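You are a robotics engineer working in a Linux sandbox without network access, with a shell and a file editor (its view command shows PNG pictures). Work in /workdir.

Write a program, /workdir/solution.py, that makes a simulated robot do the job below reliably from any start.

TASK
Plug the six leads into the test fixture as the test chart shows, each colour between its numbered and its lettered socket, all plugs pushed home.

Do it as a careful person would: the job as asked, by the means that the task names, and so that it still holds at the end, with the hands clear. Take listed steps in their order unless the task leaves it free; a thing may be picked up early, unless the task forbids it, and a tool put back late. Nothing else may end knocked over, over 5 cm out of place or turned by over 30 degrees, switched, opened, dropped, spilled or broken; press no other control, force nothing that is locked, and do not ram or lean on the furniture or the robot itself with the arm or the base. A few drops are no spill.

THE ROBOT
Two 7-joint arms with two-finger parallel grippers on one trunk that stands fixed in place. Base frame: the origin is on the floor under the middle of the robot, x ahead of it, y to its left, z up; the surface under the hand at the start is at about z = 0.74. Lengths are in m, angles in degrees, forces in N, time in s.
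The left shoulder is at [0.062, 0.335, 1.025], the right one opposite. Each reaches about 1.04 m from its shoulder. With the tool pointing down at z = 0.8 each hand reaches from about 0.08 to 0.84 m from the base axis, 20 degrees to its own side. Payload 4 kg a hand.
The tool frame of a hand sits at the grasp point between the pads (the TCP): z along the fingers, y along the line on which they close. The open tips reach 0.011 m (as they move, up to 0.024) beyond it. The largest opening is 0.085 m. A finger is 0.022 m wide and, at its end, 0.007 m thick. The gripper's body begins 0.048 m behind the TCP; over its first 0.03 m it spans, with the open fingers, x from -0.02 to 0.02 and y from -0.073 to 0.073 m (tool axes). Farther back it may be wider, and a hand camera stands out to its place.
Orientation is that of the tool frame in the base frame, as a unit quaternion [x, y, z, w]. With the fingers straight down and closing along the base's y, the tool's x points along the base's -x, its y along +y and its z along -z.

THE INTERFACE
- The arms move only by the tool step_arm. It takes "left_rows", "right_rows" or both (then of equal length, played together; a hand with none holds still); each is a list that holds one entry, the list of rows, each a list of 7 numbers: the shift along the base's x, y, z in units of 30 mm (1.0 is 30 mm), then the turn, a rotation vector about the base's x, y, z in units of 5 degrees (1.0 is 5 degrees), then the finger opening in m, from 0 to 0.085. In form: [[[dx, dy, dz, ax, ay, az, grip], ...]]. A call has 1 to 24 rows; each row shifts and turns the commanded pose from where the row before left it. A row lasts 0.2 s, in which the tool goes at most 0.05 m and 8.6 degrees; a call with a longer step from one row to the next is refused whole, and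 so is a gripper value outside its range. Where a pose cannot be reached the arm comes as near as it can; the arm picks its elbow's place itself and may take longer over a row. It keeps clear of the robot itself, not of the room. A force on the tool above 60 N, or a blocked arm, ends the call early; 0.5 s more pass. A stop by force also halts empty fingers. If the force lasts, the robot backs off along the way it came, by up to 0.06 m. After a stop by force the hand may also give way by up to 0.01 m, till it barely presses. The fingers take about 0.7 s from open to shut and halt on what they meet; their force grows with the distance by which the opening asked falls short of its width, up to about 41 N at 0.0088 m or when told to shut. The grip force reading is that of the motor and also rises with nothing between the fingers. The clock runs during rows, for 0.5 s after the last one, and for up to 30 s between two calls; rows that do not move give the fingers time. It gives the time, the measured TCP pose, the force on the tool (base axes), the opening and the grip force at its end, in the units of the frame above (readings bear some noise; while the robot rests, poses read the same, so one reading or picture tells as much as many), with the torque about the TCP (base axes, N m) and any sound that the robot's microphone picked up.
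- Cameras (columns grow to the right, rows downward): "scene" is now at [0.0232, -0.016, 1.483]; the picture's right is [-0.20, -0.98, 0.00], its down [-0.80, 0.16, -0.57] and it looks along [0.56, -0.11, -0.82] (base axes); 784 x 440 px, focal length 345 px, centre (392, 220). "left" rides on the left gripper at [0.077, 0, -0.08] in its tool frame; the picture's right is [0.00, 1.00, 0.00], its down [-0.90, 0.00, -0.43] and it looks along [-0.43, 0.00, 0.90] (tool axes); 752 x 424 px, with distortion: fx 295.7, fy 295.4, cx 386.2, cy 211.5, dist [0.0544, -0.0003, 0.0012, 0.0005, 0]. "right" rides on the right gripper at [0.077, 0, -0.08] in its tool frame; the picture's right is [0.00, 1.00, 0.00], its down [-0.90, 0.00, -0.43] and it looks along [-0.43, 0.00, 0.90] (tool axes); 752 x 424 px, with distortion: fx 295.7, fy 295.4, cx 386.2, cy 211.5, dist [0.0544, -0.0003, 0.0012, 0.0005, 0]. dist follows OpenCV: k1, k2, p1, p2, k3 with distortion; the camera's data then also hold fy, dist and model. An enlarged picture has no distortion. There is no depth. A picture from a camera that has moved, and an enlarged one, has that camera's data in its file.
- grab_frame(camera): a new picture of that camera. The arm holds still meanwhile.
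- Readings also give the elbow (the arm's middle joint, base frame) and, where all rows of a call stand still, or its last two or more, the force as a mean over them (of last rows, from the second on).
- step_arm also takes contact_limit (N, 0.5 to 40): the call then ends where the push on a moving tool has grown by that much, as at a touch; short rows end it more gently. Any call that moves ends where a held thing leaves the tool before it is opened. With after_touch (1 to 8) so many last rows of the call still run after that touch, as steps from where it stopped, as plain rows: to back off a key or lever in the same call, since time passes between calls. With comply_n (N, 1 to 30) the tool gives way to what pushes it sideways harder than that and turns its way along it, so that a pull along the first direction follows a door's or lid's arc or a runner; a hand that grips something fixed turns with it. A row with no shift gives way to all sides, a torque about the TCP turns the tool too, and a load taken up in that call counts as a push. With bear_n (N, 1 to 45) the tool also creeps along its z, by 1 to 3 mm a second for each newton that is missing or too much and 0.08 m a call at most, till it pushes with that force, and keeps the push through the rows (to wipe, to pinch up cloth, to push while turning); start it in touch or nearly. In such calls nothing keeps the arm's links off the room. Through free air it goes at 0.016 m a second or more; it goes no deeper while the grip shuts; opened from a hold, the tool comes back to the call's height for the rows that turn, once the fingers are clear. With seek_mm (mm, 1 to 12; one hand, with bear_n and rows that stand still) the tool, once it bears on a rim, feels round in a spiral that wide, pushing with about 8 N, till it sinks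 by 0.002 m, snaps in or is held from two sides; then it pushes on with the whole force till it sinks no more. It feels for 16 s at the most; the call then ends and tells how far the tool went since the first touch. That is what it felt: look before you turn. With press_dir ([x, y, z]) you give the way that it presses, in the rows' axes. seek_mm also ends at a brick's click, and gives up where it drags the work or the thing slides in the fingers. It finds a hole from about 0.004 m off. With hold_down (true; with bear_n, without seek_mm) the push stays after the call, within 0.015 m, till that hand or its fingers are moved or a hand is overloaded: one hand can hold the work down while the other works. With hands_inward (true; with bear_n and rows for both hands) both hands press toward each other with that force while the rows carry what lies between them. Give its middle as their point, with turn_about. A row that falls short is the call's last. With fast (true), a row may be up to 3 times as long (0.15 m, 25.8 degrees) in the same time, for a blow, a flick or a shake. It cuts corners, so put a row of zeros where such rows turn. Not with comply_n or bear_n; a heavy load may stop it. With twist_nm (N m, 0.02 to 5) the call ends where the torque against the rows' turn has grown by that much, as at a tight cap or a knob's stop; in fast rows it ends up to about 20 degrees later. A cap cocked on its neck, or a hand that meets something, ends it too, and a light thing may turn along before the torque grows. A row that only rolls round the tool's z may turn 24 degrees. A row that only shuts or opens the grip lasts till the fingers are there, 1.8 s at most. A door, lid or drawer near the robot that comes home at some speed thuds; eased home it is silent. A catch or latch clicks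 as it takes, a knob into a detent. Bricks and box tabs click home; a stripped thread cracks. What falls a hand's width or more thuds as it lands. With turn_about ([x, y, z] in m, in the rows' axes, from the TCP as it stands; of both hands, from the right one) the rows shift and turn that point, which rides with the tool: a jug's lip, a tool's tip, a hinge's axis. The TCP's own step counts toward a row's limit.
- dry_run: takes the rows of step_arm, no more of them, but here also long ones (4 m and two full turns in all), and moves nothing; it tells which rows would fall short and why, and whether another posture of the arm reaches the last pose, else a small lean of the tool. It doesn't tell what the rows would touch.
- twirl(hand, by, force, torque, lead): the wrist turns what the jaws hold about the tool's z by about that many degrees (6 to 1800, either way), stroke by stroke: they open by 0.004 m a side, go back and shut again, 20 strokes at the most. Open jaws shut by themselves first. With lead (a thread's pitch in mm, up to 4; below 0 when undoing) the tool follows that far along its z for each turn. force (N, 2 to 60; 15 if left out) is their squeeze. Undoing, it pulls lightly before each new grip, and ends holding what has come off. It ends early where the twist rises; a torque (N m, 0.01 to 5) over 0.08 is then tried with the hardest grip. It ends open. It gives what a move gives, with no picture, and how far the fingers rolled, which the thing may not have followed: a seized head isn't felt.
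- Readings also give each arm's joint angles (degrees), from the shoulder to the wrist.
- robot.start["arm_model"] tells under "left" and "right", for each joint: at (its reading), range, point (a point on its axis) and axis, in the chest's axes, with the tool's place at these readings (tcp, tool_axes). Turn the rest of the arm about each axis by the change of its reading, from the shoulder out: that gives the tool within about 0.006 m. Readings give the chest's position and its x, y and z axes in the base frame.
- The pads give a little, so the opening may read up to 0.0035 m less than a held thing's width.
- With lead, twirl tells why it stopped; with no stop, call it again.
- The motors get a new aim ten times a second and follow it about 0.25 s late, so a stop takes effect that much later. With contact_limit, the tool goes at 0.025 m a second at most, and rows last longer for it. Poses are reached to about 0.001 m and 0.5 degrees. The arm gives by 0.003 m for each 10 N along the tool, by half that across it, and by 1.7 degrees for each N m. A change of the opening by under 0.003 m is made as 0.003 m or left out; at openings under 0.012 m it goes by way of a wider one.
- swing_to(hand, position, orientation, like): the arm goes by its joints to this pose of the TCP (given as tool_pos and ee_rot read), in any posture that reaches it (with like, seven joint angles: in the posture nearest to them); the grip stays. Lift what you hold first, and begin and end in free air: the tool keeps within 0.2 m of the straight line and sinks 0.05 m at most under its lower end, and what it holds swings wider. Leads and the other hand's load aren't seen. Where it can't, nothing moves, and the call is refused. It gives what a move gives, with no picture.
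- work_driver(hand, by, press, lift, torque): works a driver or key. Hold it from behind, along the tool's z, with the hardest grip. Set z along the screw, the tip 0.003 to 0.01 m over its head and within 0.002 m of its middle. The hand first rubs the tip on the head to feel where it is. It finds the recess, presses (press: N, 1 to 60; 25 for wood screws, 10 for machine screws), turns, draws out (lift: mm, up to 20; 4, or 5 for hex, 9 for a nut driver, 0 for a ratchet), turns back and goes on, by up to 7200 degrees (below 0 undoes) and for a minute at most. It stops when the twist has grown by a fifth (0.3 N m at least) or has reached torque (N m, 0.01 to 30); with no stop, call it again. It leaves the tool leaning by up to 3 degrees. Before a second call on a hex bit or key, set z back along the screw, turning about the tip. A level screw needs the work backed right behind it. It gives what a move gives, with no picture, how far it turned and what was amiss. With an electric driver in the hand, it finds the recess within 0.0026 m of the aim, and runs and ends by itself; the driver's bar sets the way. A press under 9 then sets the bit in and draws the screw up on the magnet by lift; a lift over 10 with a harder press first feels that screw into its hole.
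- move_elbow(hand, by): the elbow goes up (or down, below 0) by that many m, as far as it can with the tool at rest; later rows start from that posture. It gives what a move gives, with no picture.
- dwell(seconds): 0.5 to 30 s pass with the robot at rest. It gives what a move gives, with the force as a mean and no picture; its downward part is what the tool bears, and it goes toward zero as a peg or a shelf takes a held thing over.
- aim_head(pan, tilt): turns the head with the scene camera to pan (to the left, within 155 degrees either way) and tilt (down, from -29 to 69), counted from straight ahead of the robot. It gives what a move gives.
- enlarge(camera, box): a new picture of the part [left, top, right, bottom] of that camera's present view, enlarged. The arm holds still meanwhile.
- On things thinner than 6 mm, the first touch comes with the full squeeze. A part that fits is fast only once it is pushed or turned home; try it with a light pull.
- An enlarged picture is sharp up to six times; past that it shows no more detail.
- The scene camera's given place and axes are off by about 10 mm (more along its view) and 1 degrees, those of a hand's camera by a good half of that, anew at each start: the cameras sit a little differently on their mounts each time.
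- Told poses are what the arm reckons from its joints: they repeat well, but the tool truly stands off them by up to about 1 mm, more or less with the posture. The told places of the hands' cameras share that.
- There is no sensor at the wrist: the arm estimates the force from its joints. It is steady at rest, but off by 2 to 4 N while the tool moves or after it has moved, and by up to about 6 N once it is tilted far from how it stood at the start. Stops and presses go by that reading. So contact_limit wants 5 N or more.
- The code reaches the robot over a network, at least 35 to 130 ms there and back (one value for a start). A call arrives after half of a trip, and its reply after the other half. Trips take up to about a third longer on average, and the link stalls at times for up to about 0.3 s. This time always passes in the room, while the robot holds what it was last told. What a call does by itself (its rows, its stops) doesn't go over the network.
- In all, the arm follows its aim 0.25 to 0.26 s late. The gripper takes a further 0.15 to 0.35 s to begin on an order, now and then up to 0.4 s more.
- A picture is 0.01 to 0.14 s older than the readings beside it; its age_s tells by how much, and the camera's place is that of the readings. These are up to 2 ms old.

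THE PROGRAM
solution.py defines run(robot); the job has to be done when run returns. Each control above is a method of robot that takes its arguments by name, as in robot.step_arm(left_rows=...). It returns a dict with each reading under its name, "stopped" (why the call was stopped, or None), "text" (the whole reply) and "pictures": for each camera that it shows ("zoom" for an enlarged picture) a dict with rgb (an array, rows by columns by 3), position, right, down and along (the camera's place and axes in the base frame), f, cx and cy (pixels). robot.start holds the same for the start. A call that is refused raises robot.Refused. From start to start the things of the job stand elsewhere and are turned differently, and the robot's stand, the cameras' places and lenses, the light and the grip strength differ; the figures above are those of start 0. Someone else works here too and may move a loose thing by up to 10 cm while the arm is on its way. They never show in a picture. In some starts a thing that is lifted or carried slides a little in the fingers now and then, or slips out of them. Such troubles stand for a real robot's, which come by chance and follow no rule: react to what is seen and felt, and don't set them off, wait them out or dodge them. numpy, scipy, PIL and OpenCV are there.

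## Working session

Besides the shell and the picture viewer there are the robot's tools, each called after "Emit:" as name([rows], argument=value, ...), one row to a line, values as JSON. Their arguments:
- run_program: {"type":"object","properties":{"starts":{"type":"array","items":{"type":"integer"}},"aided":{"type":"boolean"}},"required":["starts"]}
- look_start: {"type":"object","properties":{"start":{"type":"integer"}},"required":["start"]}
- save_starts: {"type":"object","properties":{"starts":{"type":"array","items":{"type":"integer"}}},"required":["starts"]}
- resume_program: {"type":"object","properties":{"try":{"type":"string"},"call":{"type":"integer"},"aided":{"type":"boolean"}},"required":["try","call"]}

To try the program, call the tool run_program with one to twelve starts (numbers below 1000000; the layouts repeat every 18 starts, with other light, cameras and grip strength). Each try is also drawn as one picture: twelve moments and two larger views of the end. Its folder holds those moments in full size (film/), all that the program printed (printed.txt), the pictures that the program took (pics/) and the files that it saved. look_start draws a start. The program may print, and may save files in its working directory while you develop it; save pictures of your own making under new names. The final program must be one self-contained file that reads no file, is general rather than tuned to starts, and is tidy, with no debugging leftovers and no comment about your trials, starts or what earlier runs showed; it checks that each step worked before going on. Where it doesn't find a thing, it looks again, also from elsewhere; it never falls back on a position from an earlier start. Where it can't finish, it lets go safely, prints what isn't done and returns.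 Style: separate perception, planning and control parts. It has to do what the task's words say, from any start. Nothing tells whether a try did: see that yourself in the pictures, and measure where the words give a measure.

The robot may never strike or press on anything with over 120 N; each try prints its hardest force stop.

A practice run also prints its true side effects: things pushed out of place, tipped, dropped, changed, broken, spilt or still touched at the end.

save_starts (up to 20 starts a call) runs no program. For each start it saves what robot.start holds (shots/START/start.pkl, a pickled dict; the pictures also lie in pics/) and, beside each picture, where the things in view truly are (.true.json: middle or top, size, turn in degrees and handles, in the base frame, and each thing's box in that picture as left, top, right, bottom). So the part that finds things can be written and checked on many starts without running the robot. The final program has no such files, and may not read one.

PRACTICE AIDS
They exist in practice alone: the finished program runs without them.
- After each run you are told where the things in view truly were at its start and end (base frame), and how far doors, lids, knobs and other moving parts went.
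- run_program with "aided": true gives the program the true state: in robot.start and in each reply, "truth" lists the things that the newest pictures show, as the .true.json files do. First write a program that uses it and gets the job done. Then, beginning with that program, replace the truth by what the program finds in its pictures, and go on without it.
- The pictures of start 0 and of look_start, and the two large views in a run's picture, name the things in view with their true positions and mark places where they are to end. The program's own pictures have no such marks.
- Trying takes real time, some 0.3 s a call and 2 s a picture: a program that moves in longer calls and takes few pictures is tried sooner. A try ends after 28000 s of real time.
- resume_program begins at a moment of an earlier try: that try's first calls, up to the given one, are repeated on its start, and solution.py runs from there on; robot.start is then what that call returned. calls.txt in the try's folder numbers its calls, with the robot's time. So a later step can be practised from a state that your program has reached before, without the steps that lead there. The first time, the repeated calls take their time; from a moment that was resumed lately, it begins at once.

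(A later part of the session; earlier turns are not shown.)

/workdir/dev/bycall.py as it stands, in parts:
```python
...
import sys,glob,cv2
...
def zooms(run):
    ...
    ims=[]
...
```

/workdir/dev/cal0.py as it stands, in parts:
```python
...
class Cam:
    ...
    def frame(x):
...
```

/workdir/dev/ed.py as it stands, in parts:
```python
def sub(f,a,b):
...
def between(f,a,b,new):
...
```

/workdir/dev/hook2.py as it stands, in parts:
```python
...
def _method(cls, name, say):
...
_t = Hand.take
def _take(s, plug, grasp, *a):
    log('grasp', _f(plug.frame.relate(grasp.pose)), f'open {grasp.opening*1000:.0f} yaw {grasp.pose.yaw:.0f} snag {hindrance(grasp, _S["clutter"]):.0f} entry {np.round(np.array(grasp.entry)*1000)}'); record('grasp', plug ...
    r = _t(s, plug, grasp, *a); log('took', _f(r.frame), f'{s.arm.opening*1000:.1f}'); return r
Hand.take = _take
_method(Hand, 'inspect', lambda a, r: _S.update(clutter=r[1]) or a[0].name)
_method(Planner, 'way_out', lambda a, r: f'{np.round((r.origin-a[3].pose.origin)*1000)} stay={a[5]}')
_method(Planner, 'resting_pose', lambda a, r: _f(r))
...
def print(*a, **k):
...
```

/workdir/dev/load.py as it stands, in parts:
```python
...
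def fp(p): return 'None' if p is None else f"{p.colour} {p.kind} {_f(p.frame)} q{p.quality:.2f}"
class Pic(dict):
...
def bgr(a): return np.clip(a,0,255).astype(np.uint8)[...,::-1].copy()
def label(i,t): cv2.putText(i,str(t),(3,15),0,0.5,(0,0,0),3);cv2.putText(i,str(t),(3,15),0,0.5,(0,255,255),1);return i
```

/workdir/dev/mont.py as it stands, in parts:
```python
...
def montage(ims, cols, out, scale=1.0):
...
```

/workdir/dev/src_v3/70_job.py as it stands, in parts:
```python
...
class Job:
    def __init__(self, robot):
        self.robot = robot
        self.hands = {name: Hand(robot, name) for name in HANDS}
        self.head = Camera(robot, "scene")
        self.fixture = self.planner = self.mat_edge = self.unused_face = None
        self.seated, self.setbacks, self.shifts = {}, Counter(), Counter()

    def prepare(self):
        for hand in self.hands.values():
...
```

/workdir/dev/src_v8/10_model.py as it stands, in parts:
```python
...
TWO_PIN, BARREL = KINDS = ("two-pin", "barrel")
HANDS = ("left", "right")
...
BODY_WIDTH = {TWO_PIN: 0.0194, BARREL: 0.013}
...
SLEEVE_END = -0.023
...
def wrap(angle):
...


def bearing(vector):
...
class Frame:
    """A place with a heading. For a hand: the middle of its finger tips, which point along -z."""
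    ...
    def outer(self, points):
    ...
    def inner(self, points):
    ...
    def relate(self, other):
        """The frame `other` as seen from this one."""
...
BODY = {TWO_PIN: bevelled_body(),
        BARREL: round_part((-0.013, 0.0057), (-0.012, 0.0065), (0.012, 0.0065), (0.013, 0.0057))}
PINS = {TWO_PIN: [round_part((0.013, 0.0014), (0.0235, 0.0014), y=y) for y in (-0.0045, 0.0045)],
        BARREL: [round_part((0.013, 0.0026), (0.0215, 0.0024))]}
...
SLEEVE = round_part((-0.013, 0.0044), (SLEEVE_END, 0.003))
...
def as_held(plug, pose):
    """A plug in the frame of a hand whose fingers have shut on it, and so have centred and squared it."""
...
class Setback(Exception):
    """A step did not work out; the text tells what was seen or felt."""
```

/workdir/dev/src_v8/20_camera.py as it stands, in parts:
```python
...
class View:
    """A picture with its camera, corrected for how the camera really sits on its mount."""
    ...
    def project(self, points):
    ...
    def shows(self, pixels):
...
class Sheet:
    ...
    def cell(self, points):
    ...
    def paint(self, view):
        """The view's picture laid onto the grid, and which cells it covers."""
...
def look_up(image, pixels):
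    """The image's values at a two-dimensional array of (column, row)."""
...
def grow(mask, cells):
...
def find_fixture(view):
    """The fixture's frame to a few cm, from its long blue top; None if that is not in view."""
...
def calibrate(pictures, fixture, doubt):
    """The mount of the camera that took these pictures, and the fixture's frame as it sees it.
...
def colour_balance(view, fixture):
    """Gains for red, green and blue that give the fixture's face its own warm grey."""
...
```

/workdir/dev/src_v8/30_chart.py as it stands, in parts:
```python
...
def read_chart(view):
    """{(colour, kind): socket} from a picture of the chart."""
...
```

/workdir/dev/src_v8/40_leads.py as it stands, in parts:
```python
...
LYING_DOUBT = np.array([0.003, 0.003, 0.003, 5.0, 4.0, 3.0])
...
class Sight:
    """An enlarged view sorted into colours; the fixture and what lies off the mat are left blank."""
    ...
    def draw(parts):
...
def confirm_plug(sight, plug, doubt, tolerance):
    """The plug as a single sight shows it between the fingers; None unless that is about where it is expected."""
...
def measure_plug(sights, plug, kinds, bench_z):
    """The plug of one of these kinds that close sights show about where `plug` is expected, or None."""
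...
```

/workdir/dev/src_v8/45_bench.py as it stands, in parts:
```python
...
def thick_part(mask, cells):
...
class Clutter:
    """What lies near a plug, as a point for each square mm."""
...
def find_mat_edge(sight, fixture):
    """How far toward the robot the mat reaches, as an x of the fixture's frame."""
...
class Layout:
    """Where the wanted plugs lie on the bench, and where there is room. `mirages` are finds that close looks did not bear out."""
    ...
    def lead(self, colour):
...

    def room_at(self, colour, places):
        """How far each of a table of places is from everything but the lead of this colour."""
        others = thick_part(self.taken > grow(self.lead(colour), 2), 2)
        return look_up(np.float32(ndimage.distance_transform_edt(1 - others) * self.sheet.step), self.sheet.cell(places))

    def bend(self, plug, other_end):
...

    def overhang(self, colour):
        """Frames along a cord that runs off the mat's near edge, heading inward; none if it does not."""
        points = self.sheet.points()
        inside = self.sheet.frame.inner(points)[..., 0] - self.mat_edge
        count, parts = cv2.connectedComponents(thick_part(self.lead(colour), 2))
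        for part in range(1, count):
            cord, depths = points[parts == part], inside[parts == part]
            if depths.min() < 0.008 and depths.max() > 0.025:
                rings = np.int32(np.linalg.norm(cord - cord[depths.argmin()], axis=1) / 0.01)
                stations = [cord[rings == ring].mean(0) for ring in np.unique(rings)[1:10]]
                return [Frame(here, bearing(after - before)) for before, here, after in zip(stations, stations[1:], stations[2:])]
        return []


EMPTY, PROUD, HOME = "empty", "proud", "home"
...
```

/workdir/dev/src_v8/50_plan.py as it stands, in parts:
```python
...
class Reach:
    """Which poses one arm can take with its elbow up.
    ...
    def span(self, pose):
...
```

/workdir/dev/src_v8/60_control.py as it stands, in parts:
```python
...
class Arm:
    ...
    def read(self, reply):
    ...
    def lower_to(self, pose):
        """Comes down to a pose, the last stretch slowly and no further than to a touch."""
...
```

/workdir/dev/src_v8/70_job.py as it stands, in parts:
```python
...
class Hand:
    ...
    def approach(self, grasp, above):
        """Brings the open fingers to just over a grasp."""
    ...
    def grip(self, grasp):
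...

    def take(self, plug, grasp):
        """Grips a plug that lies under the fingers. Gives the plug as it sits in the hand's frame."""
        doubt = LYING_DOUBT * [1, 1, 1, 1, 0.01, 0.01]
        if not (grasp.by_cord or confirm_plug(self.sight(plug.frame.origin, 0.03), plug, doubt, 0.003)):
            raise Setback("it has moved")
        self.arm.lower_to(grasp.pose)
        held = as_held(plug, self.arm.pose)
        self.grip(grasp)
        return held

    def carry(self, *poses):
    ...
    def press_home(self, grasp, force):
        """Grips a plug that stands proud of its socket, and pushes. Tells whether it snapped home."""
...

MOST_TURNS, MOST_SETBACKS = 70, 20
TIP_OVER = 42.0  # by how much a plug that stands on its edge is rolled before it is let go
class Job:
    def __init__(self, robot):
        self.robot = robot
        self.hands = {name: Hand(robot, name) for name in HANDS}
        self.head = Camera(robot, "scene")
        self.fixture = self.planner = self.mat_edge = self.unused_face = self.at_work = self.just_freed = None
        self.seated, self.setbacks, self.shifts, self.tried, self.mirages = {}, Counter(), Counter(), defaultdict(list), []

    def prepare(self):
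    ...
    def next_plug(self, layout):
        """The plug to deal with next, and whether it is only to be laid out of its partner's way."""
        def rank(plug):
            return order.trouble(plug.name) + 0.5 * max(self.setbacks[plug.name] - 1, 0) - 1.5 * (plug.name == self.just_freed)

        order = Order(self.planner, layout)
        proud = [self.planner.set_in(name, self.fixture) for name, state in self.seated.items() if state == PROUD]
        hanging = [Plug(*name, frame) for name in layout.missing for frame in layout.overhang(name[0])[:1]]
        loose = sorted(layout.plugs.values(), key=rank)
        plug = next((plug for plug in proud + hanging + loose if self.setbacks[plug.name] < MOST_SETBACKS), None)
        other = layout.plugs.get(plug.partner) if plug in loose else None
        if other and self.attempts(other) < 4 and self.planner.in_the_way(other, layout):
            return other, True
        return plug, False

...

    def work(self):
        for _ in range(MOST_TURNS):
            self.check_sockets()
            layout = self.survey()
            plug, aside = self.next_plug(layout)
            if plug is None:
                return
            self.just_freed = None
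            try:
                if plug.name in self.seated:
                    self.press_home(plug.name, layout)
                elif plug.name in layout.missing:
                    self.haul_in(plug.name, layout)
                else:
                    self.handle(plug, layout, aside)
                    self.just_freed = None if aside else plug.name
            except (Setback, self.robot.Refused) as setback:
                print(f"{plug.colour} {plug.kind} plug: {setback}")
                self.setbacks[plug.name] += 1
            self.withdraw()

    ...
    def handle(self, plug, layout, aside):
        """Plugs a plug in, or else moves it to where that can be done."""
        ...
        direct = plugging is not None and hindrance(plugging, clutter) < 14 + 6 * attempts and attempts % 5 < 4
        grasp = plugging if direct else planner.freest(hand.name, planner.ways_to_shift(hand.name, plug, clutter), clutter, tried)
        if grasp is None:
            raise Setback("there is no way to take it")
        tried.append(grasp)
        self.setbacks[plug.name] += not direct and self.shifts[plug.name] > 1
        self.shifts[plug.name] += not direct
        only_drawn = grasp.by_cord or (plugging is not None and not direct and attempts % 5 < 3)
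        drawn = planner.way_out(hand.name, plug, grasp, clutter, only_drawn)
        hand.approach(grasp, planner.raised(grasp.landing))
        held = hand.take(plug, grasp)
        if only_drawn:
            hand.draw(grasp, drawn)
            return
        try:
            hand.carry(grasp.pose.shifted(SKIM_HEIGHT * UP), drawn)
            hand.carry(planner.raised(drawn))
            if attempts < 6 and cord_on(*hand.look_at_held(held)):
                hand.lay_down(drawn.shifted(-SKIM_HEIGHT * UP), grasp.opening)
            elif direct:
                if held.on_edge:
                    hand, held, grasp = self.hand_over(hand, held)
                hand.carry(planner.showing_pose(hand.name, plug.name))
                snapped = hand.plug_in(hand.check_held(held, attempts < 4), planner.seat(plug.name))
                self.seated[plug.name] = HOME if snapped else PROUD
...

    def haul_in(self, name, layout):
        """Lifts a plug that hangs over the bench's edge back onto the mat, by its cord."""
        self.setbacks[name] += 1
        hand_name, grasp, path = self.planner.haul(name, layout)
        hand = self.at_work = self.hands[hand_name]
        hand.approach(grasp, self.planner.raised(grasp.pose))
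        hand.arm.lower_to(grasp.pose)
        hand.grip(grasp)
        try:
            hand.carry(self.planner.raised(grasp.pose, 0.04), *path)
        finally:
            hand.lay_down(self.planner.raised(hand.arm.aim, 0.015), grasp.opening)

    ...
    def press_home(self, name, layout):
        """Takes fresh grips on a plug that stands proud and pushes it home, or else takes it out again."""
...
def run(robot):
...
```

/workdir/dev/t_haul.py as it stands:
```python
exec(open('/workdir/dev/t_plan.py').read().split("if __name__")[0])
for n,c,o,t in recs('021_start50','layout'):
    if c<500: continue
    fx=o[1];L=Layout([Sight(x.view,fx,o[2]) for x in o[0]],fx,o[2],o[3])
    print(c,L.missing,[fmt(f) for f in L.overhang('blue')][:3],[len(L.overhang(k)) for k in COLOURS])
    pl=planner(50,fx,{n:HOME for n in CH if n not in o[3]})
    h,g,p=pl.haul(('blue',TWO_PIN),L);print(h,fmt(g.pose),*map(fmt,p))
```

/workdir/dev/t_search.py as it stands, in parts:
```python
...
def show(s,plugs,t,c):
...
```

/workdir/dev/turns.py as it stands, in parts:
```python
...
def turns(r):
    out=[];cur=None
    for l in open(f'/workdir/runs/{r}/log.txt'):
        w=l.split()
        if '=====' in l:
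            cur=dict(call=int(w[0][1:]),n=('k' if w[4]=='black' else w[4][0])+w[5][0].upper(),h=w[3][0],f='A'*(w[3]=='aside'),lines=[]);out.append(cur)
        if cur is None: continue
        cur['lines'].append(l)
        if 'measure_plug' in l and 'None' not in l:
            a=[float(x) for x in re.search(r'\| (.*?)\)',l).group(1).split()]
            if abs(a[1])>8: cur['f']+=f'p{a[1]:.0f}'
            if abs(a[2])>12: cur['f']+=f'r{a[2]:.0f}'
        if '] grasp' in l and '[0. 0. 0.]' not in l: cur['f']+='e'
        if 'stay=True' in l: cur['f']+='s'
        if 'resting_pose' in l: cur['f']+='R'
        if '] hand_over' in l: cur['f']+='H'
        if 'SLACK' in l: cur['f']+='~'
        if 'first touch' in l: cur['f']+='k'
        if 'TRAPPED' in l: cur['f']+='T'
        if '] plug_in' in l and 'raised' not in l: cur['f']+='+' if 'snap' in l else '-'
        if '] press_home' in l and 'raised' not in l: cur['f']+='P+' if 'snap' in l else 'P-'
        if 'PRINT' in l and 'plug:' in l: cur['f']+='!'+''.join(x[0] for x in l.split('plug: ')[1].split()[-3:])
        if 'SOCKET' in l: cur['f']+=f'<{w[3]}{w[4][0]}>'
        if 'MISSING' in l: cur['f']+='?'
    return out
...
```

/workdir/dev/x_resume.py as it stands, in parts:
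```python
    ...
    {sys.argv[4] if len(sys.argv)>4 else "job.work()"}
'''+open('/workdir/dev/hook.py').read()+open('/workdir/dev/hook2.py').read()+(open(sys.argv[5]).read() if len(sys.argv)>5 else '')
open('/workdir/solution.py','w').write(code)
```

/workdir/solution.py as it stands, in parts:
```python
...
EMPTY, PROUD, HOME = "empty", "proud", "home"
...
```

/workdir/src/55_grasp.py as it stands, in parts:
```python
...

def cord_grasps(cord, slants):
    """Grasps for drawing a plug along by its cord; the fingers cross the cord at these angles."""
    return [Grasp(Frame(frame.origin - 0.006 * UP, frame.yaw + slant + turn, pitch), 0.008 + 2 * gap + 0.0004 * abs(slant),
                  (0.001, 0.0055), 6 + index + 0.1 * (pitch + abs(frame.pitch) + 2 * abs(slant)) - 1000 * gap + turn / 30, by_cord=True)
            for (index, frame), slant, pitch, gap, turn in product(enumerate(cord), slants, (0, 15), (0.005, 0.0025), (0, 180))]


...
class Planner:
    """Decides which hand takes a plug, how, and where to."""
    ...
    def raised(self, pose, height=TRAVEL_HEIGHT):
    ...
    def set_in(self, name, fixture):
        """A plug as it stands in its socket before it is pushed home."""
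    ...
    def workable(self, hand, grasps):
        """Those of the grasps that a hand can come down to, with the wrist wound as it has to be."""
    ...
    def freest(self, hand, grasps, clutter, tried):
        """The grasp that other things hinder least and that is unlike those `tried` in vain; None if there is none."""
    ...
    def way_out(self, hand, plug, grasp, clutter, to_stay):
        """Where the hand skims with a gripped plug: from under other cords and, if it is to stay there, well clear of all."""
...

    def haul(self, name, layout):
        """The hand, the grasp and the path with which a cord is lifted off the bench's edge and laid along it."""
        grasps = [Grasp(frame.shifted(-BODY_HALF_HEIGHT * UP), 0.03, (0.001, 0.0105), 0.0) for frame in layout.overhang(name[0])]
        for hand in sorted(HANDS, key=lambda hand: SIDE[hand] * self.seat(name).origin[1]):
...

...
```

```bash
cd /workdir; cat > dev/tidy.py <<'E'
# offline view of a run without recorder: T=Tidy('028_start117'); T.view(call), T.layout(call,wanted), T.planner(seated)
exec(open('/workdir/dev/load.py').read())
import json
from bycall import zooms
def pic(f): return Pic({k:np.array(v) if isinstance(v,list) else v for k,v in json.load(open(f[:-3]+'json')).items()},file=f)
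class Tidy:
    def __init__(s,run):
        s.run=run;s.Z=zooms(run);s.calls=sorted(s.Z);c=f'/workdir/runs/{run}/tidy.pkl'
        if not os.path.exists(c):
            g=lambda n:[pic(f) for f in sorted(glob.glob(f'/workdir/runs/{run}/pics/0??_{n}.png'))[1:]]
            z=[pic(s.Z[k]) for k in s.calls[:4]]
            _,fx,_=calibrate([z[0]],find_fixture(View(g('scene')[0])),[.03,.03,.003,3.]);D={}
            for h in HANDS:
                m,fx,e=calibrate(g(h),fx,[.015,.015,.003,1.5]);D[h]=m,colour_balance(View(g(h)[0],m),fx),fx.origin,fx.yaw
            fx=Frame(np.mean([D[h][2] for h in HANDS],0),np.mean([D[h][3] for h in HANDS]))
            m,fx,e=calibrate([z[2]],fx,[.0005,.0005,.0005,.1]);b=colour_balance(View(z[2],m),fx);D['scene']=m,b,fx.origin,fx.yaw
            D['edge']=find_mat_edge(Sight(View(z[3],m,b),fx),fx);D['chart']=read_chart(View(z[1],m,b))
            pickle.dump(D,open(c,'wb'))
        s.D=pickle.load(open(c,'rb'));s.fx={k:Frame(*s.D[k][2:]) for k in (*HANDS,'scene')}
        s.start=pickle.load(open(f'/workdir/shots/{int(run.split("start")[1])%18}/start.pkl','rb'))
    def view(s,call,cam='scene'): return View(pic(s.Z[call]),*s.D[cam][:2])
    def sight(s,call,cam='scene'): return Sight(s.view(call,cam),s.fx[cam],s.D['edge'] if cam=='scene' else -np.inf)
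    def layout(s,call,wanted): return Layout([s.sight(call+1),s.sight(call+2)],s.fx['scene'],s.D['edge'],set(wanted))
    def planner(s,seated): return Planner({h:Reach(s.start,h) for h in HANDS},s.fx['scene'],s.D['chart'],{n:HOME for n in seated})
def N(t): return [({'r':'red','o':'orange','y':'yellow','b':'blue','w':'white','k':'black'}[x[0]],TWO_PIN if x[1]=='T' else BARREL) for x in t.split()]
def over(sight,plug,half=150,col=(0,255,255)):
    im=bgr(sight.view.rgb)
    for part in [BODY[plug.kind],SLEEVE,*PINS[plug.kind]]:
        cv2.polylines(im,[cv2.convexHull(np.int32(sight.view.project(plug.frame.outer(part))))],True,col,1)
    x,y=np.int32(sight.view.project(plug.frame.origin));im=cv2.copyMakeBorder(im,half,half,half,half,0)
    return cv2.resize(im[y:y+2*half,x:x+2*half],(300,300))
E
cat > dev/t_117.py <<'E'
exec(open('/workdir/dev/tidy.py').read())
T=Tidy('028_start117');ims=[]
for c,last in ((994,1023),(1027,1056),(1126,1143),(1174,1191),(1220,1237),(1290,1307)):
    L=T.layout(c,N('bT'));p=L.plugs[N('bT')[0]];print(c,'head',fp(p))
    for o in (5,) if last-c<20 else (5,17):
        R={}
        for h in HANDS:
            S=[T.sight(c+o+3*i,h) for i in range(3)];R[h]=measure_plug(S,p,[TWO_PIN],T.fx[h].origin[2]-.05),S
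            print('   ',h,fp(R[h][0]))
        h=max(R,key=lambda h:R[h][0].quality);p,S=R[h]
    if c in (994,1126,1220): ims+=[label(over(s,p,80),c) for s in S]+[over(T.sight(last,h),p,220)]
montage(ims,4,'/workdir/dev/a.png')
E
time python3 dev/t_117.py
```

```text
994 head blue two-pin (358.9 47.6 746.6 | -37.5 0.0 0.0) q0.75
    left blue two-pin (359.5 47.9 750.2 | -35.5 0.0 86.9) q0.86
    right blue two-pin (356.6 52.3 753.7 | -35.2 -1.4 84.5) q0.85
    left blue two-pin (356.3 43.6 753.3 | -34.8 15.8 83.4) q0.82
    right blue two-pin (358.1 48.4 749.8 | -35.7 0.0 89.3) q0.90
1027 head blue two-pin (358.9 44.6 746.6 | -30.0 0.0 0.0) q0.72
    left blue two-pin (359.6 44.4 750.1 | -31.5 0.0 88.0) q0.84
    right blue two-pin (356.6 48.7 754.1 | -32.0 -0.0 84.8) q0.82
    left blue two-pin (359.7 39.7 750.4 | -31.7 1.7 88.9) q0.89
    right blue two-pin (358.2 44.8 749.8 | -32.0 0.0 88.5) q0.89
1126 head blue two-pin (363.9 55.6 746.6 | -30.0 0.0 0.0) q0.75
    left blue two-pin (364.0 54.9 746.7 | -34.0 -0.0 0.0) q0.55
    right blue two-pin (361.6 59.4 750.7 | -31.9 -0.0 53.5) q0.58
1174 head blue two-pin (362.9 55.6 746.6 | -30.0 0.0 0.0) q0.82
    left blue two-pin (364.4 55.4 746.7 | -32.5 0.0 0.0) q0.82
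    right blue two-pin (361.1 60.1 750.7 | -32.2 -0.0 55.5) q0.79
1220 head blue two-pin (362.9 55.6 746.6 | -30.0 0.0 0.0) q0.83
    left blue two-pin (364.1 55.6 746.7 | -32.0 0.0 0.0) q0.82
    right blue two-pin (360.9 60.3 750.7 | -30.9 -0.0 54.8) q0.81
1290 head blue two-pin (363.9 57.6 746.6 | -30.0 0.0 0.0) q0.73
    left blue two-pin (364.4 57.4 746.7 | -34.0 0.0 0.0) q0.81
    right blue two-pin (361.1 61.9 750.8 | -33.2 -0.0 57.7) q0.80
real	1m24.710s
user	1m28.318s
sys	0m2.437s
```

View /workdir/dev/a.png

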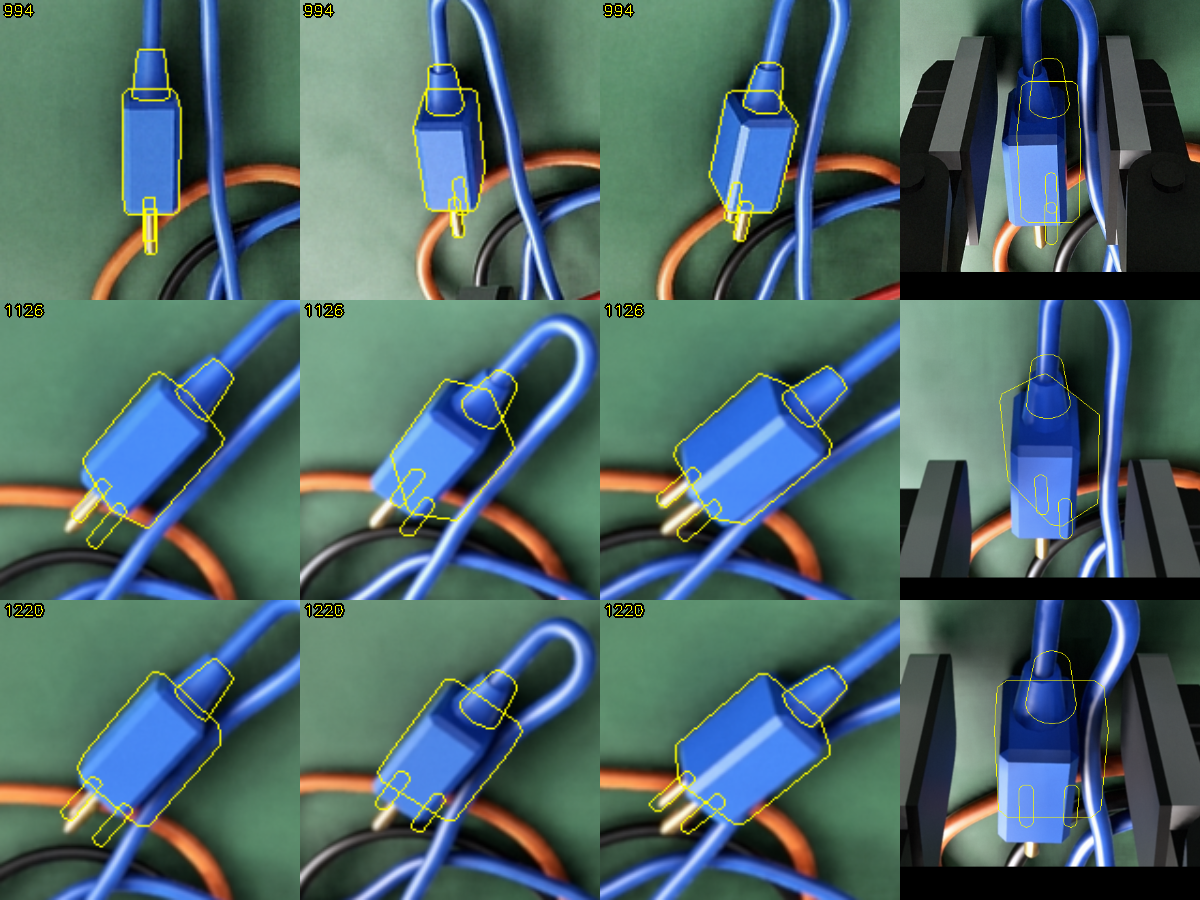

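```bash
cd /workdir; cat dev/ed.py; python3 - <<'E'
exec(open('/workdir/dev/ed.py').read())
sub('45_bench','''    def room_at(self, colour, places):
        """How far each of a table of places is from everything but the lead of this colour."""
        others = thick_part(self.taken > grow(self.lead(colour), 2), 2)
        return look_up(np.float32(ndimage.distance_transform_edt(1 - others) * self.sheet.step), self.sheet.cell(places))
''','''    def all_but(self, colour):
        return thick_part(self.taken > grow(self.lead(colour), 2), 2) > 0

    def room_at(self, colour, places):
        """How far each of a table of places is from everything but the lead of this colour."""
        return look_up(np.float32(ndimage.distance_transform_edt(~self.all_but(colour)) * self.sheet.step), self.sheet.cell(places))
''')
sub('45_bench','''    def overhang(self, colour):
''','''    def follow(self, colour, start):
        """Frames along a cord, about 1 cm apart and heading away from `start`; none unless the cord runs there."""
        def distances(points, place):
            return np.linalg.norm((points - place)[:, :2], axis=1)

        cord, stations = self.sheet.points()[thick_part(self.lead(colour), 2) > 0], [start]
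        for ring in range(1, 15):
            near = cord[(distances(cord, start) // 0.01 == ring) & (distances(cord, stations[-1]) < 0.03)]
            if len(near):
                stations.append(near[distances(near, near[distances(near, stations[-1]).argmin()]) < 0.012].mean(0))
        return [Frame(here, bearing(after - before)) for before, here, after in zip(stations[1:], stations[2:], stations[3:])]

    def clutter(self, plug):
        """What lies round a plug and its cord, without the heights, which one camera does not show."""
        points = self.sheet.points()[self.all_but(plug.colour)]
        cord = [replace(frame, yaw=wrap(frame.yaw + 180)) for frame in self.follow(plug.colour, plug.frame.origin)[2:]]
        return Clutter(points[np.linalg.norm(points - plug.frame.origin, axis=1) < 0.18], points[:0], cord)

    def overhang(self, colour):
''')
sub('45_bench','''                rings = np.int32(np.linalg.norm(cord - cord[depths.argmin()], axis=1) / 0.01)
                stations = [cord[rings == ring].mean(0) for ring in np.unique(rings)[1:10]]
                return [Frame(here, bearing(after - before)) for before, here, after in zip(stations, stations[1:], stations[2:])]
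''','''                return self.follow(colour, cord[depths.argmin()])
''')
sub('55_grasp','''    def haul(self, name, layout):
''','''    def tug(self, plug, clutter, tried):
        """The hand and the grasp with which a plug is drawn along by its cord."""
        for hand in sorted(HANDS, key=lambda hand: np.linalg.norm(self.reach[hand].span(plug.frame))):
            grasp = self.freest(hand, self.workable(hand, cord_grasps(clutter.cord, (0, 20, -20), (0.005,))), clutter, tried)
            if grasp:
                return hand, grasp
        raise Setback("there is no way to take it")

    def haul(self, name, layout):
''')
sub('55_grasp','def cord_grasps(cord, slants):','def cord_grasps(cord, slants, gaps=(0.005, 0.0025)):')
sub('55_grasp','product(enumerate(cord), slants, (0, 15), (0.005, 0.0025), (0, 180))','product(enumerate(cord), slants, (0, 15), gaps, (0, 180))')
sub('70_job','''    def take(self, plug, grasp):
        """Grips a plug that lies under the fingers. Gives the plug as it sits in the hand's frame."""
        doubt = LYING_DOUBT * [1, 1, 1, 1, 0.01, 0.01]
        if not (grasp.by_cord or confirm_plug(self.sight(plug.frame.origin, 0.03), plug, doubt, 0.003)):
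            raise Setback("it has moved")
        self.arm.lower_to(grasp.pose)
        held = as_held(plug, self.arm.pose)
        self.grip(grasp)
        return held
''','''    def take(self, plug, grasp, anyhow=False):
        """Grips a plug that lies under the fingers; if it has moved, only with `anyhow`.

        Gives the plug as it sits in the hand's frame, or None if it is held otherwise than planned.
        """
        doubt = LYING_DOUBT * [1, 1, 1, 1, 0.01, 0.01]
        in_place = grasp.by_cord or confirm_plug(self.sight(plug.frame.origin, 0.03), plug, doubt, 0.003)
        if not (in_place or anyhow):
            raise Setback("it has moved")
        self.arm.lower_to(grasp.pose)
        held, (least, most) = as_held(plug, self.arm.pose), grasp.widths
        self.grip(grasp if grasp.by_cord else replace(grasp, widths=(min(least, 0.0055), 1.15 * BODY_WIDTH[plug.kind])))
        return held if in_place and least < self.arm.opening < most else None
''')
sub('70_job','MOST_TURNS, MOST_SETBACKS = 70, 20','MOST_TURNS, MOST_SETBACKS = 90, 24')
sub('70_job','''        self.seated, self.setbacks, self.shifts, self.tried, self.mirages = {}, Counter(), Counter(), defaultdict(list), []
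''','''        self.seated, self.setbacks, self.shifts = {}, Counter(), Counter()
        self.tried, self.found_at, self.mirages = defaultdict(list), defaultdict(list), []
''')
sub('70_job','''        loose = sorted(layout.plugs.values(), key=rank)
        plug = next((plug for plug in proud + hanging + loose if''','''        leaning = [plug for plug in (self.planner.set_in(name, self.fixture) for name in layout.missing) if layout.clutter(plug).cord]
        loose = sorted(layout.plugs.values(), key=rank)
        plug = next((plug for plug in proud + hanging + leaning + loose if''')
sub('70_job','''    def work(self):
''','''    def stuck(self, plug):
        """Notes where a plug is found, and tells whether the last few attempts have all left it there."""
        places = self.found_at[plug.name]
        places[:] = [place for place in places if np.linalg.norm(place - plug.frame.origin) < 0.01] + [plug.frame.origin]
        return len(places) % (2 if plug.name in self.seated else 4) == 0

    def work(self):
''')
sub('70_job','''                if plug.name in self.seated:
                    self.press_home(plug.name, layout)
                elif plug.name in layout.missing:
                    self.haul_in(plug.name, layout)
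                else:
                    self.handle(plug, layout, aside)
                    self.just_freed = None if aside else plug.name
''','''                if plug.name in layout.missing and layout.overhang(plug.colour):
                    self.haul_in(plug.name, layout)
                elif plug.name in layout.missing or self.stuck(plug):
                    self.tug(plug, layout)
                elif plug.name in self.seated:
                    self.press_home(plug.name, layout)
                else:
                    self.handle(plug, layout, aside)
                self.just_freed = None if aside else plug.name
''')
sub('70_job','''        drawn = planner.way_out(hand.name, plug, grasp, clutter, only_drawn)
        hand.approach(grasp, planner.raised(grasp.landing))
        held = hand.take(plug, grasp)
        if only_drawn:
            hand.draw(grasp, drawn)
            return
''','''        hand.approach(grasp, planner.raised(grasp.landing))
        held = hand.take(plug, grasp, anyhow=any(grasp.entry) or len(self.found_at[plug.name]) > 1)
        if only_drawn or held is None:
            hand.draw(grasp, planner.way_out(hand.name, plug, grasp, clutter, to_stay=True))
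            self.setbacks[plug.name] += direct
            return
        drawn = planner.way_out(hand.name, plug, grasp, clutter, to_stay=False)
''')
sub('70_job','''    def haul_in(self, name, layout):
''','''    def tug(self, plug, layout):
        """Draws a plug that the fingers do not get hold of, as when it leans on the fixture, a little way by its cord."""
        self.setbacks[plug.name] += 1
        self.seated.pop(plug.name, None)
        clutter = layout.clutter(plug)
        hand_name, grasp = self.planner.tug(plug, clutter, self.tried[plug.name])
        self.tried[plug.name].append(grasp)
        hand = self.at_work = self.hands[hand_name]
        hand.approach(grasp, self.planner.raised(grasp.landing))
        hand.take(plug, grasp)
        hand.draw(grasp, self.planner.way_out(hand_name, plug, grasp, clutter, to_stay=True))

    def haul_in(self, name, layout):
''')
E
python3 - <<'E'
s=open('/workdir/dev/hook2.py').read()
s=s.replace('''_method(Planner, 'way_out', lambda a, r: f'{np.round((r.origin-a[3].pose.origin)*1000)} stay={a[5]}')''','''_wo = Planner.way_out
def _way_out(s, hand, plug, grasp, clutter, to_stay):
    r = _wo(s, hand, plug, grasp, clutter, to_stay); log('way_out', np.round((r.origin-grasp.pose.origin)*1000), f'stay={to_stay}'); return r
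Planner.way_out = _way_out
_tg = Job.tug
def _tug(s, plug, layout):
    log('=====', 'tug', _p(plug)); _S['clutter'] = layout.clutter(plug); return _tg(s, plug, layout)
Job.tug = _tug''')
s=s.replace('def _take(s, plug, grasp, *a):','def _take(s, plug, grasp, **a):').replace("r = _t(s, plug, grasp, *a); log('took', _f(r.frame),","r = _t(s, plug, grasp, **a); log('took', _f(r and r.frame),")
open('/workdir/dev/hook2.py','w').write(s)
s=open('/workdir/dev/turns.py').read()
s=s.replace("f='A'*(w[3]=='aside')","f='A'*(w[3]=='aside')+'G'*(w[3]=='tug')").replace("        if 'stay=True' in l","        if 'took None' in l: cur['f']+='U'\n        if 'stay=True' in l")
open('/workdir/dev/turns.py','w').write(s)
E
grep -c "_way_out\|\*\*a" dev/hook2.py
cat > dev/t_tug.py <<'E'
exec(open('/workdir/dev/tidy.py').read())
ims=[]
for run,c,name,seated,loose in (('028_start117',185,'kB','wT yB',0),('028_start118',266,'oT','wT yB oB kB',0),('028_start117',1220,'bT','wT yB oB kT rT rB bB yT wB oT',1),('028_start118',875,'oT','wT yB oB kT rT rB bB yT wB kB bT',1)):
    T=Tidy(run);n=N(name)[0];L=T.layout(c,[n]);P=T.planner(N(seated));fx=T.fx['scene']
    print(run,c,'spotted',[fp(p) for p in L.plugs.values()])
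    p=L.plugs[n] if loose and L.plugs else P.set_in(n,fx)
    t=time.time();cl=L.clutter(p);print(' cord',[_f(P.bench.relate(f))[1:].split('|')[0].rsplit(' ',2)[0] for f in cl.cord])
    im=bgr(L.sheet.paint(T.view(c+2))[0]);im2=bgr(L.sheet.paint(T.view(c+1))[0]);im=np.maximum(im,im2)
    try:
        h,g=P.tug(p,cl,[]);e=P.way_out(h,p,g,cl,True);print(' ',h,_f(P.bench.relate(g.pose)),g.opening,g.entry,np.round((e.origin-g.pose.origin)*1000),round(time.time()-t,1))
        for s in (1,-1): cv2.polylines(im,[np.int32(L.sheet.cell(g.pose.outer([[-.011,s*g.opening/2,0],[.011,s*g.opening/2,0],[.011,s*(g.opening/2+.007),0],[-.011,s*(g.opening/2+.007),0]])))],True,(255,0,255))
        cv2.line(im,*[tuple(int(v) for v in L.sheet.cell(q.origin)) for q in (g.pose,e)],(255,255,0))
    except Setback as x: print(x)
    for f in cl.cord: cv2.circle(im,tuple(int(v) for v in L.sheet.cell(f.origin)),1,(0,255,255),-1)
    x,y=np.int32(L.sheet.cell(p.frame.origin));im=cv2.copyMakeBorder(im,150,150,150,150,0);ims.append(im[y:y+300,x:x+300])
montage(ims,4,'/workdir/dev/a.png',1.2)
E
python3 dev/t_tug.py; cd dev; python3 t_haul.py 2>&1 | tail -5 | cut -c1-250
```

```text
def sub(f,a,b):
    f='/workdir/'+(f if '/' in f else f'src/{f}.py');s=open(f).read(); assert s.count(a)==1,(f,a,s.count(a)); open(f,'w').write(s.replace(a,b))
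def between(f,a,b,new):
    f='/workdir/'+(f if '/' in f else f'src/{f}.py');s=open(f).read(); assert s.count(a)==1,(f,a,s.count(a)); i=s.index(a); j=s.index(b,i+1) if b else len(s); open(f,'w').write(s[:i]+new+s[j:])
4
028_start117 185 spotted ['black barrel (503.2 -72.1 746.6 | -30.0 0.0 0.0) q0.68']
 cord ['-62.5 -272.2', '-78.0 -270.5', '-79.3 -270.3', '-94.2 -267.1', '-103.6 -264.7', '-113.5 -261.4', '-123.7 -258.1', '-133.5 -255.4', '-143.6 -253.1', '-153.5 -251.2']
  right (-143.6 -253.1 0.5 | -11.7 -0.0 0.0) 0.018000000000000002 (0.0, 0.0, 0.0) [-46.  46.   5.] 0.2
028_start118 266 spotted ['orange two-pin (626.1 -9.4 746.4 | 0.0 0.0 0.0) q0.46']
 cord []
there is no way to take it
028_start117 1220 spotted ['blue two-pin (362.9 55.6 746.6 | -30.0 0.0 0.0) q0.83']
 cord ['-220.1 -47.2', '-213.2 -52.2', '-208.0 -67.9']
  left (-220.7 -46.7 3.3 | -41.0 15.0 0.0) 0.018000000000000002 (0.0, 0.0, 0.0) [  0. -65.   5.] 0.6
028_start118 875 spotted ['orange two-pin (582.3 33.7 746.4 | 37.5 0.0 0.0) q0.78']
 cord []
there is no way to take it
right (323.9 -201.1 740.8 | 14.4 0.0 0.0) (402.5 -171.1 940.3 | -90.1 -0.0 0.0) (402.4 -271.1 760.3 | -90.1 -0.0 0.0)
603 [('blue', 'two-pin')] ['(324.1 -175.4 746.8 | 11.9 0.0 0.0)', '(333.9 -173.2 746.8 | 15.0 0.0 0.0)', '(343.6 -170.2 746.8 | 18.2 0.0 0.0)'] [0, 0, 0, 12, 0, 0]
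right (324.1 -175.4 740.8 | 11.9 0.0 0.0) (402.5 -145.5 940.3 | -90.1 -0.0 0.0) (402.4 -245.5 760.3 | -90.1 -0.0 0.0)
674 [('blue', 'two-pin')] ['(324.0 -175.8 746.8 | 11.8 0.0 0.0)', '(333.9 -173.4 746.8 | 15.1 0.0 0.0)', '(343.6 -170.6 746.8 | 16.6 0.0 0.0)'] [0, 0, 0, 12, 0, 0]
right (324.0 -175.8 740.8 | 11.8 0.0 0.0) (402.5 -145.9 940.3 | -90.1 -0.0 0.0) (402.4 -245.9 760.3 | -90.1 -0.0 0.0)
```

View /workdir/dev/a.png

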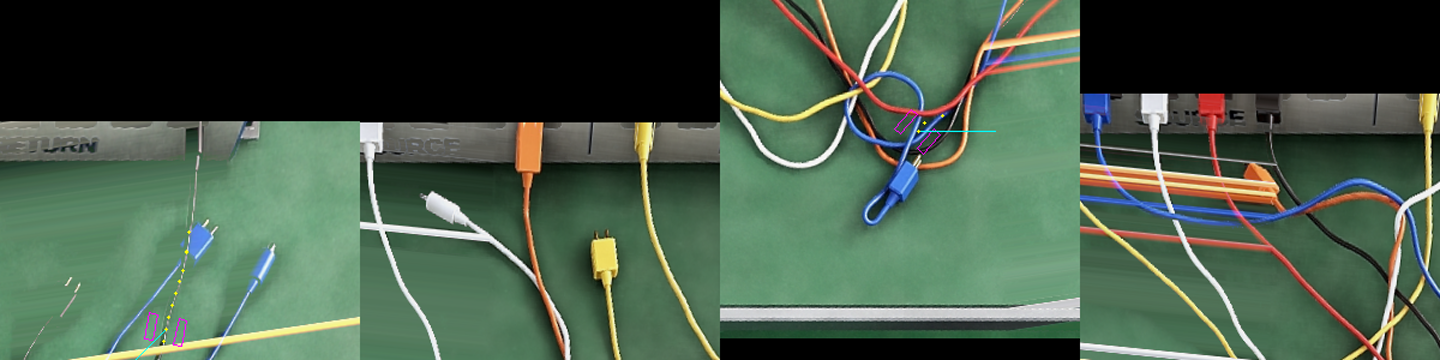

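```bash
cd /workdir; python3 - <<'E'
exec(open('/workdir/dev/ed.py').read())
between('45_bench','    def follow(self, colour, start):','    def overhang(self','''    def follow(self, colour, start):
        """Frames along a cord, about 1 cm apart, going on from the frame `start`; none unless the cord runs there."""
        cord, frames = self.sheet.points()[thick_part(self.lead(colour), 2) > 0], [start]
        while len(frames) < 13:
            x, y, _ = frames[-1].inner(cord).T
            misses = np.where(x > 0.006, np.hypot(0.6 * (x - 0.01), y), np.inf)
            if not (misses < 0.018).any():
                break
            here = cord[np.linalg.norm(cord - cord[misses.argmin()], axis=1) < 0.005].mean(0)
            frames.append(Frame(here, bearing(here - frames[-1].origin)))
        return frames[2:]

    def clutter(self, plug):
        """What lies round a plug and its cord, without the heights, which one camera does not show."""
        points = self.sheet.points()[self.all_but(plug.colour)]
        cord = self.follow(plug.colour, Frame(plug.frame.outer([SLEEVE_END, 0, 0]), plug.frame.yaw + 180))
        return Clutter(points[np.linalg.norm(points - plug.frame.origin, axis=1) < 0.18], points[:0],
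                       [replace(frame, yaw=wrap(frame.yaw + 180)) for frame in cord])

''')
sub('45_bench','return self.follow(colour, cord[depths.argmin()])','return self.follow(colour, Frame(cord[depths.argmin()], self.sheet.frame.yaw))')
sub('dev/t_tug.py','im=np.maximum(im,im2)','v=T.view(c+2);im=np.where(v.shows(v.project(L.sheet.points()))[...,None],im,im2).copy()')
sub('dev/t_tug.py',"for run,c,name,seated,loose in (","for run,c,name,seated,loose in (('028_start118',266,'wB','wT yB oB kB',1),('028_start118',266,'kT','wT yB oB kB',1),")
sub('dev/t_tug.py',"montage(ims,4,'/workdir/dev/a.png',1.2)","montage(ims,3,'/workdir/dev/a.png',1.2)")
E
(cd dev; python3 t_haul.py 2>&1 | tail -2 | cut -c1-200); python3 dev/t_tug.py | grep -v "^ cord"
```

```text
674 [('blue', 'two-pin')] ['(319.5 -176.9 746.8 | 9.1 0.0 0.0)', '(329.3 -174.6 746.8 | 13.0 0.0 0.0)', '(339.7 -171.8 746.8 | 15.1 0.0 0.0)'] [0, 0, 0, 11, 0, 0]
right (319.5 -176.9 740.8 | 9.1 0.0 0.0) (402.5 -147.0 940.3 | -90.1 -0.0 0.0) (402.4 -247.0 760.3 | -90.1 -0.0 0.0)
028_start118 266 spotted ['white barrel (584.3 60.7 746.4 | 60.0 0.0 0.0) q0.92']
  left (-63.8 85.5 3.3 | 52.9 15.0 0.0) 0.018000000000000002 (0.0, 0.0, 0.0) [-55.   0.   5.] 0.2
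028_start118 266 spotted ['black two-pin (541.5 -208.1 746.4 | 7.5 0.0 0.0) q0.86']
  right (-146.9 -158.6 0.5 | 9.3 -0.0 0.0) 0.018000000000000002 (0.0, 0.0, 0.0) [-46. -46.   5.] 0.3
028_start117 185 spotted ['black barrel (503.2 -72.1 746.6 | -30.0 0.0 0.0) q0.68']
  right (-140.2 -253.8 0.5 | -13.7 -0.0 0.0) 0.018000000000000002 (0.0, 0.0, 0.0) [-46.  46.   5.] 0.3
028_start118 266 spotted ['orange two-pin (626.1 -9.4 746.4 | 0.0 0.0 0.0) q0.46']
  right (-57.6 51.1 3.3 | -22.5 15.0 0.0) 0.018000000000000002 (0.0, 0.0, 0.0) [-65.   0.   5.] 0.3
028_start117 1220 spotted ['blue two-pin (362.9 55.6 746.6 | -30.0 0.0 0.0) q0.83']
  left (-297.1 -9.7 0.5 | -43.7 -0.0 0.0) 0.018000000000000002 (0.0, 0.0, 0.0) [-23.  10.   5.] 0.2
028_start118 875 spotted ['orange two-pin (582.3 33.7 746.4 | 37.5 0.0 0.0) q0.78']
  left (-78.1 -26.0 3.3 | 27.8 15.0 0.0) 0.018000000000000002 (0.0, 0.0, 0.0) [-65.   0.   5.] 0.4
```

View /workdir/dev/a.png

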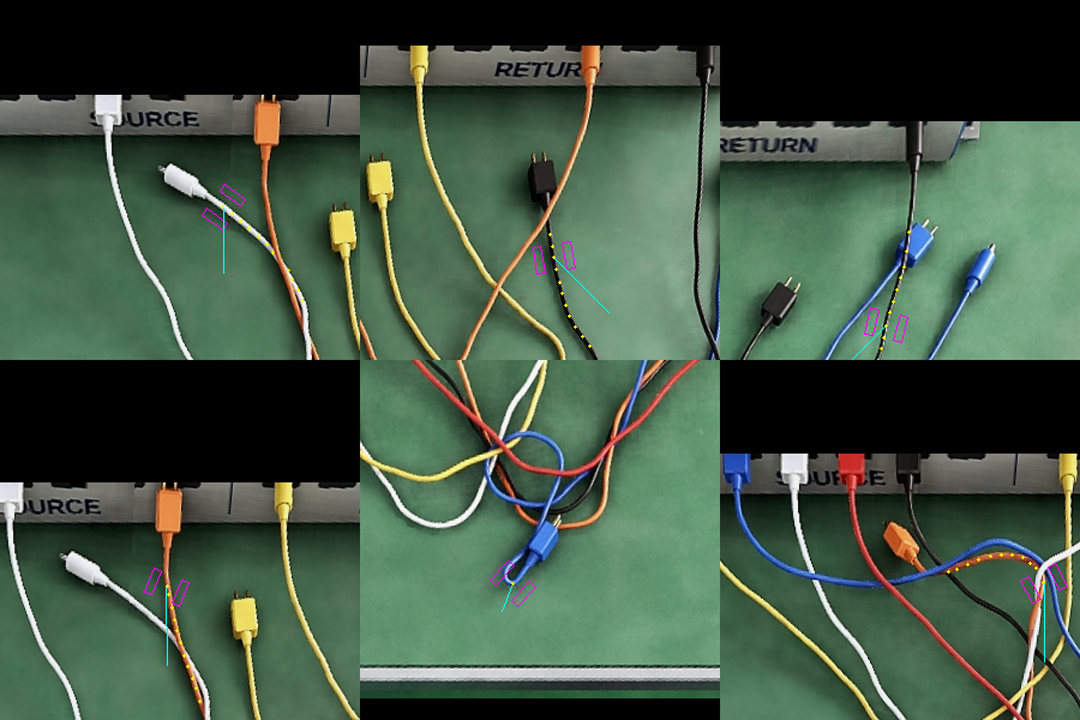

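```bash
cd /workdir; cat > dev/x_res2.py <<'E'
# usage: x_res2.py  RUN,CALL,turns,'seated','proud' ... -> solution.py that can resume each of these (told apart by the clock); works for tidy runs
exec(open('/workdir/dev/tidy.py').read())
import base64
A=[]
for a in sys.argv[1:]:
    run,call,turns,seated,proud=a.split(',');T=Tidy(run);p=pic(T.Z[T.calls[4]])
    clock=float([l for l in open(f'/workdir/runs/{run}/calls.txt') if l.split()[0]==call][0].split()[1])
    A.append(dict(D=T.D,clock=clock,turns=int(turns),seated={**{n:HOME for n in N(seated)},**{n:PROUD for n in N(proud)}},arm_model=T.start['arm_model'],face=dict(p),png=open(p['file'],'rb').read()))
code=''.join(open(f).read() for f in sorted(glob.glob('/workdir/src/*.py')))+f'''
import base64 as _b64, pickle as _pk
_A=_pk.loads(_b64.b64decode({base64.b64encode(pickle.dumps(A))!r}))
def run(robot):
    _D=min(_A,key=lambda a:abs(a["clock"]-robot.start["clock"]));D=_D["D"]
    pics={{n:robot.grab_frame(camera=n)["pictures"][n] for n in ("scene","left","right")}}
    robot.start=dict(robot.dwell(seconds=0.5),arm_model=_D["arm_model"],pictures=pics)
    job=Job(robot)
    for n,h in job.hands.items():
        h.camera.mount,h.camera.balance=D[n][:2];h.fixture=Frame(*D[n][2:])
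    job.head.mount,job.head.balance=D["scene"][:2];job.fixture=Frame(*D["scene"][2:]);job.mat_edge=D["edge"]
    job.seated.update(_D["seated"])
    job.planner=Planner({{n:h.reach for n,h in job.hands.items()}},job.fixture,D["chart"],job.seated)
    job.unused_face=View(dict(_D["face"],rgb=cv2.imdecode(np.frombuffer(_D["png"],np.uint8),1)[...,::-1]),*D["scene"][:2])
    globals()["MOST_TURNS"]=_D["turns"]
    job.work()
    print(job.seated)
'''+open('/workdir/dev/hook.py').read()+open('/workdir/dev/hook2.py').read()
open('/workdir/solution.py','w').write(code)
E
python3 dev/x_res2.py "028_start118,265,5,wT yB oB kB,oT" "028_start117,184,5,wT yB,kB" "028_start117,1219,12,wT yB oB kT rT rB bB yT wB oT,"; ls -la solution.py
```

```text
-rw-r--r-- 1 agent agent 2220133 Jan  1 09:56 solution.py
```

Emit:
resume_program(try="028_start118", call=265)

```text
start 118: the program ran to its end; ended at 724 s after 131 calls; force stops 0; side effects: none; picture: runs/029_start118/film.png
truly, at the start (base frame, m): red test lead middle [0.429, 0.326, 0.743]; red two-pin plug middle [0.583, 0.303, 0.746], turned -110.0 degrees; red barrel plug middle [0.562, 0.247, 0.746], turned -110.0 degrees; white test lead middle [0.407, 0.073, 0.743]; white two-pin plug middle [0.557, 0.141, 0.746], turned -76.0 degrees; white barrel plug middle [0.549, 0.087, 0.746], turned -69.0 degrees; orange test lead middle [0.389, 0.033, 0.743]; orange two-pin plug middle [0.543, 0.043, 0.747], turned -94.0 degrees; orange barrel plug middle [0.536, -0.016, 0.746], turned -99.0 degrees; yellow test lead middle [0.432, -0.192, 0.743]; yellow two-pin plug middle [0.538, -0.077, 0.746], turned -53.0 degrees; yellow barrel plug middle [0.57, -0.127, 0.746], turned -56.0 degrees;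 black test lead middle [0.399, -0.262, 0.744]; black two-pin plug middle [0.552, -0.207, 0.746], turned -76.0 degrees; black barrel plug middle [0.546, -0.264, 0.746], turned -77.0 degrees; blue test lead middle [0.397, -0.381, 0.743]
truly, at the end (base frame, m): red test lead middle [0.378, 0.219, 0.743]; red two-pin plug middle [0.583, 0.303, 0.746], turned -88.0 degrees; red barrel plug middle [0.355, 0.0, 0.746], turned -171.0 degrees; white test lead middle [0.48, -0.032, 0.762]; white two-pin plug middle [0.614, 0.115, 0.79], turned -90.0 degrees; white barrel plug middle [0.613, -0.145, 0.79], turned -90.0 degrees; orange test lead middle [0.468, -0.166, 0.757]; orange two-pin plug middle [0.56, -0.04, 0.751], turned -30.0 degrees; orange barrel plug middle [0.612, -0.235, 0.789], turned -91.0 degrees; yellow test lead middle [0.462, -0.144, 0.75]; yellow two-pin plug middle [0.571, -0.066, 0.746], turned -82.0 degrees; yellow barrel plug middle [0.613, -0.1, 0.79], turned -89.0 degrees; black test lead middle [0.435, -0.3, 0.753]; black two-pin plug middle [0.545, -0.208, 0.746], turned -81.0 degrees; black barrel plug middle [0.612, -0.325, 0.789], turned -90.0 degrees; blue test lead middle [0.397, -0.381, 0.743]
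orange two-pin plug: the fingers shut to 0.0 mm
orange two-pin plug: the fingers shut to 0.0 mm
{('white', 'two-pin'): 'home', ('yellow', 'barrel'): 'home', ('orange', 'barrel'): 'home', ('black', 'barrel'): 'home', ('white', 'barrel'): 'home'}
```

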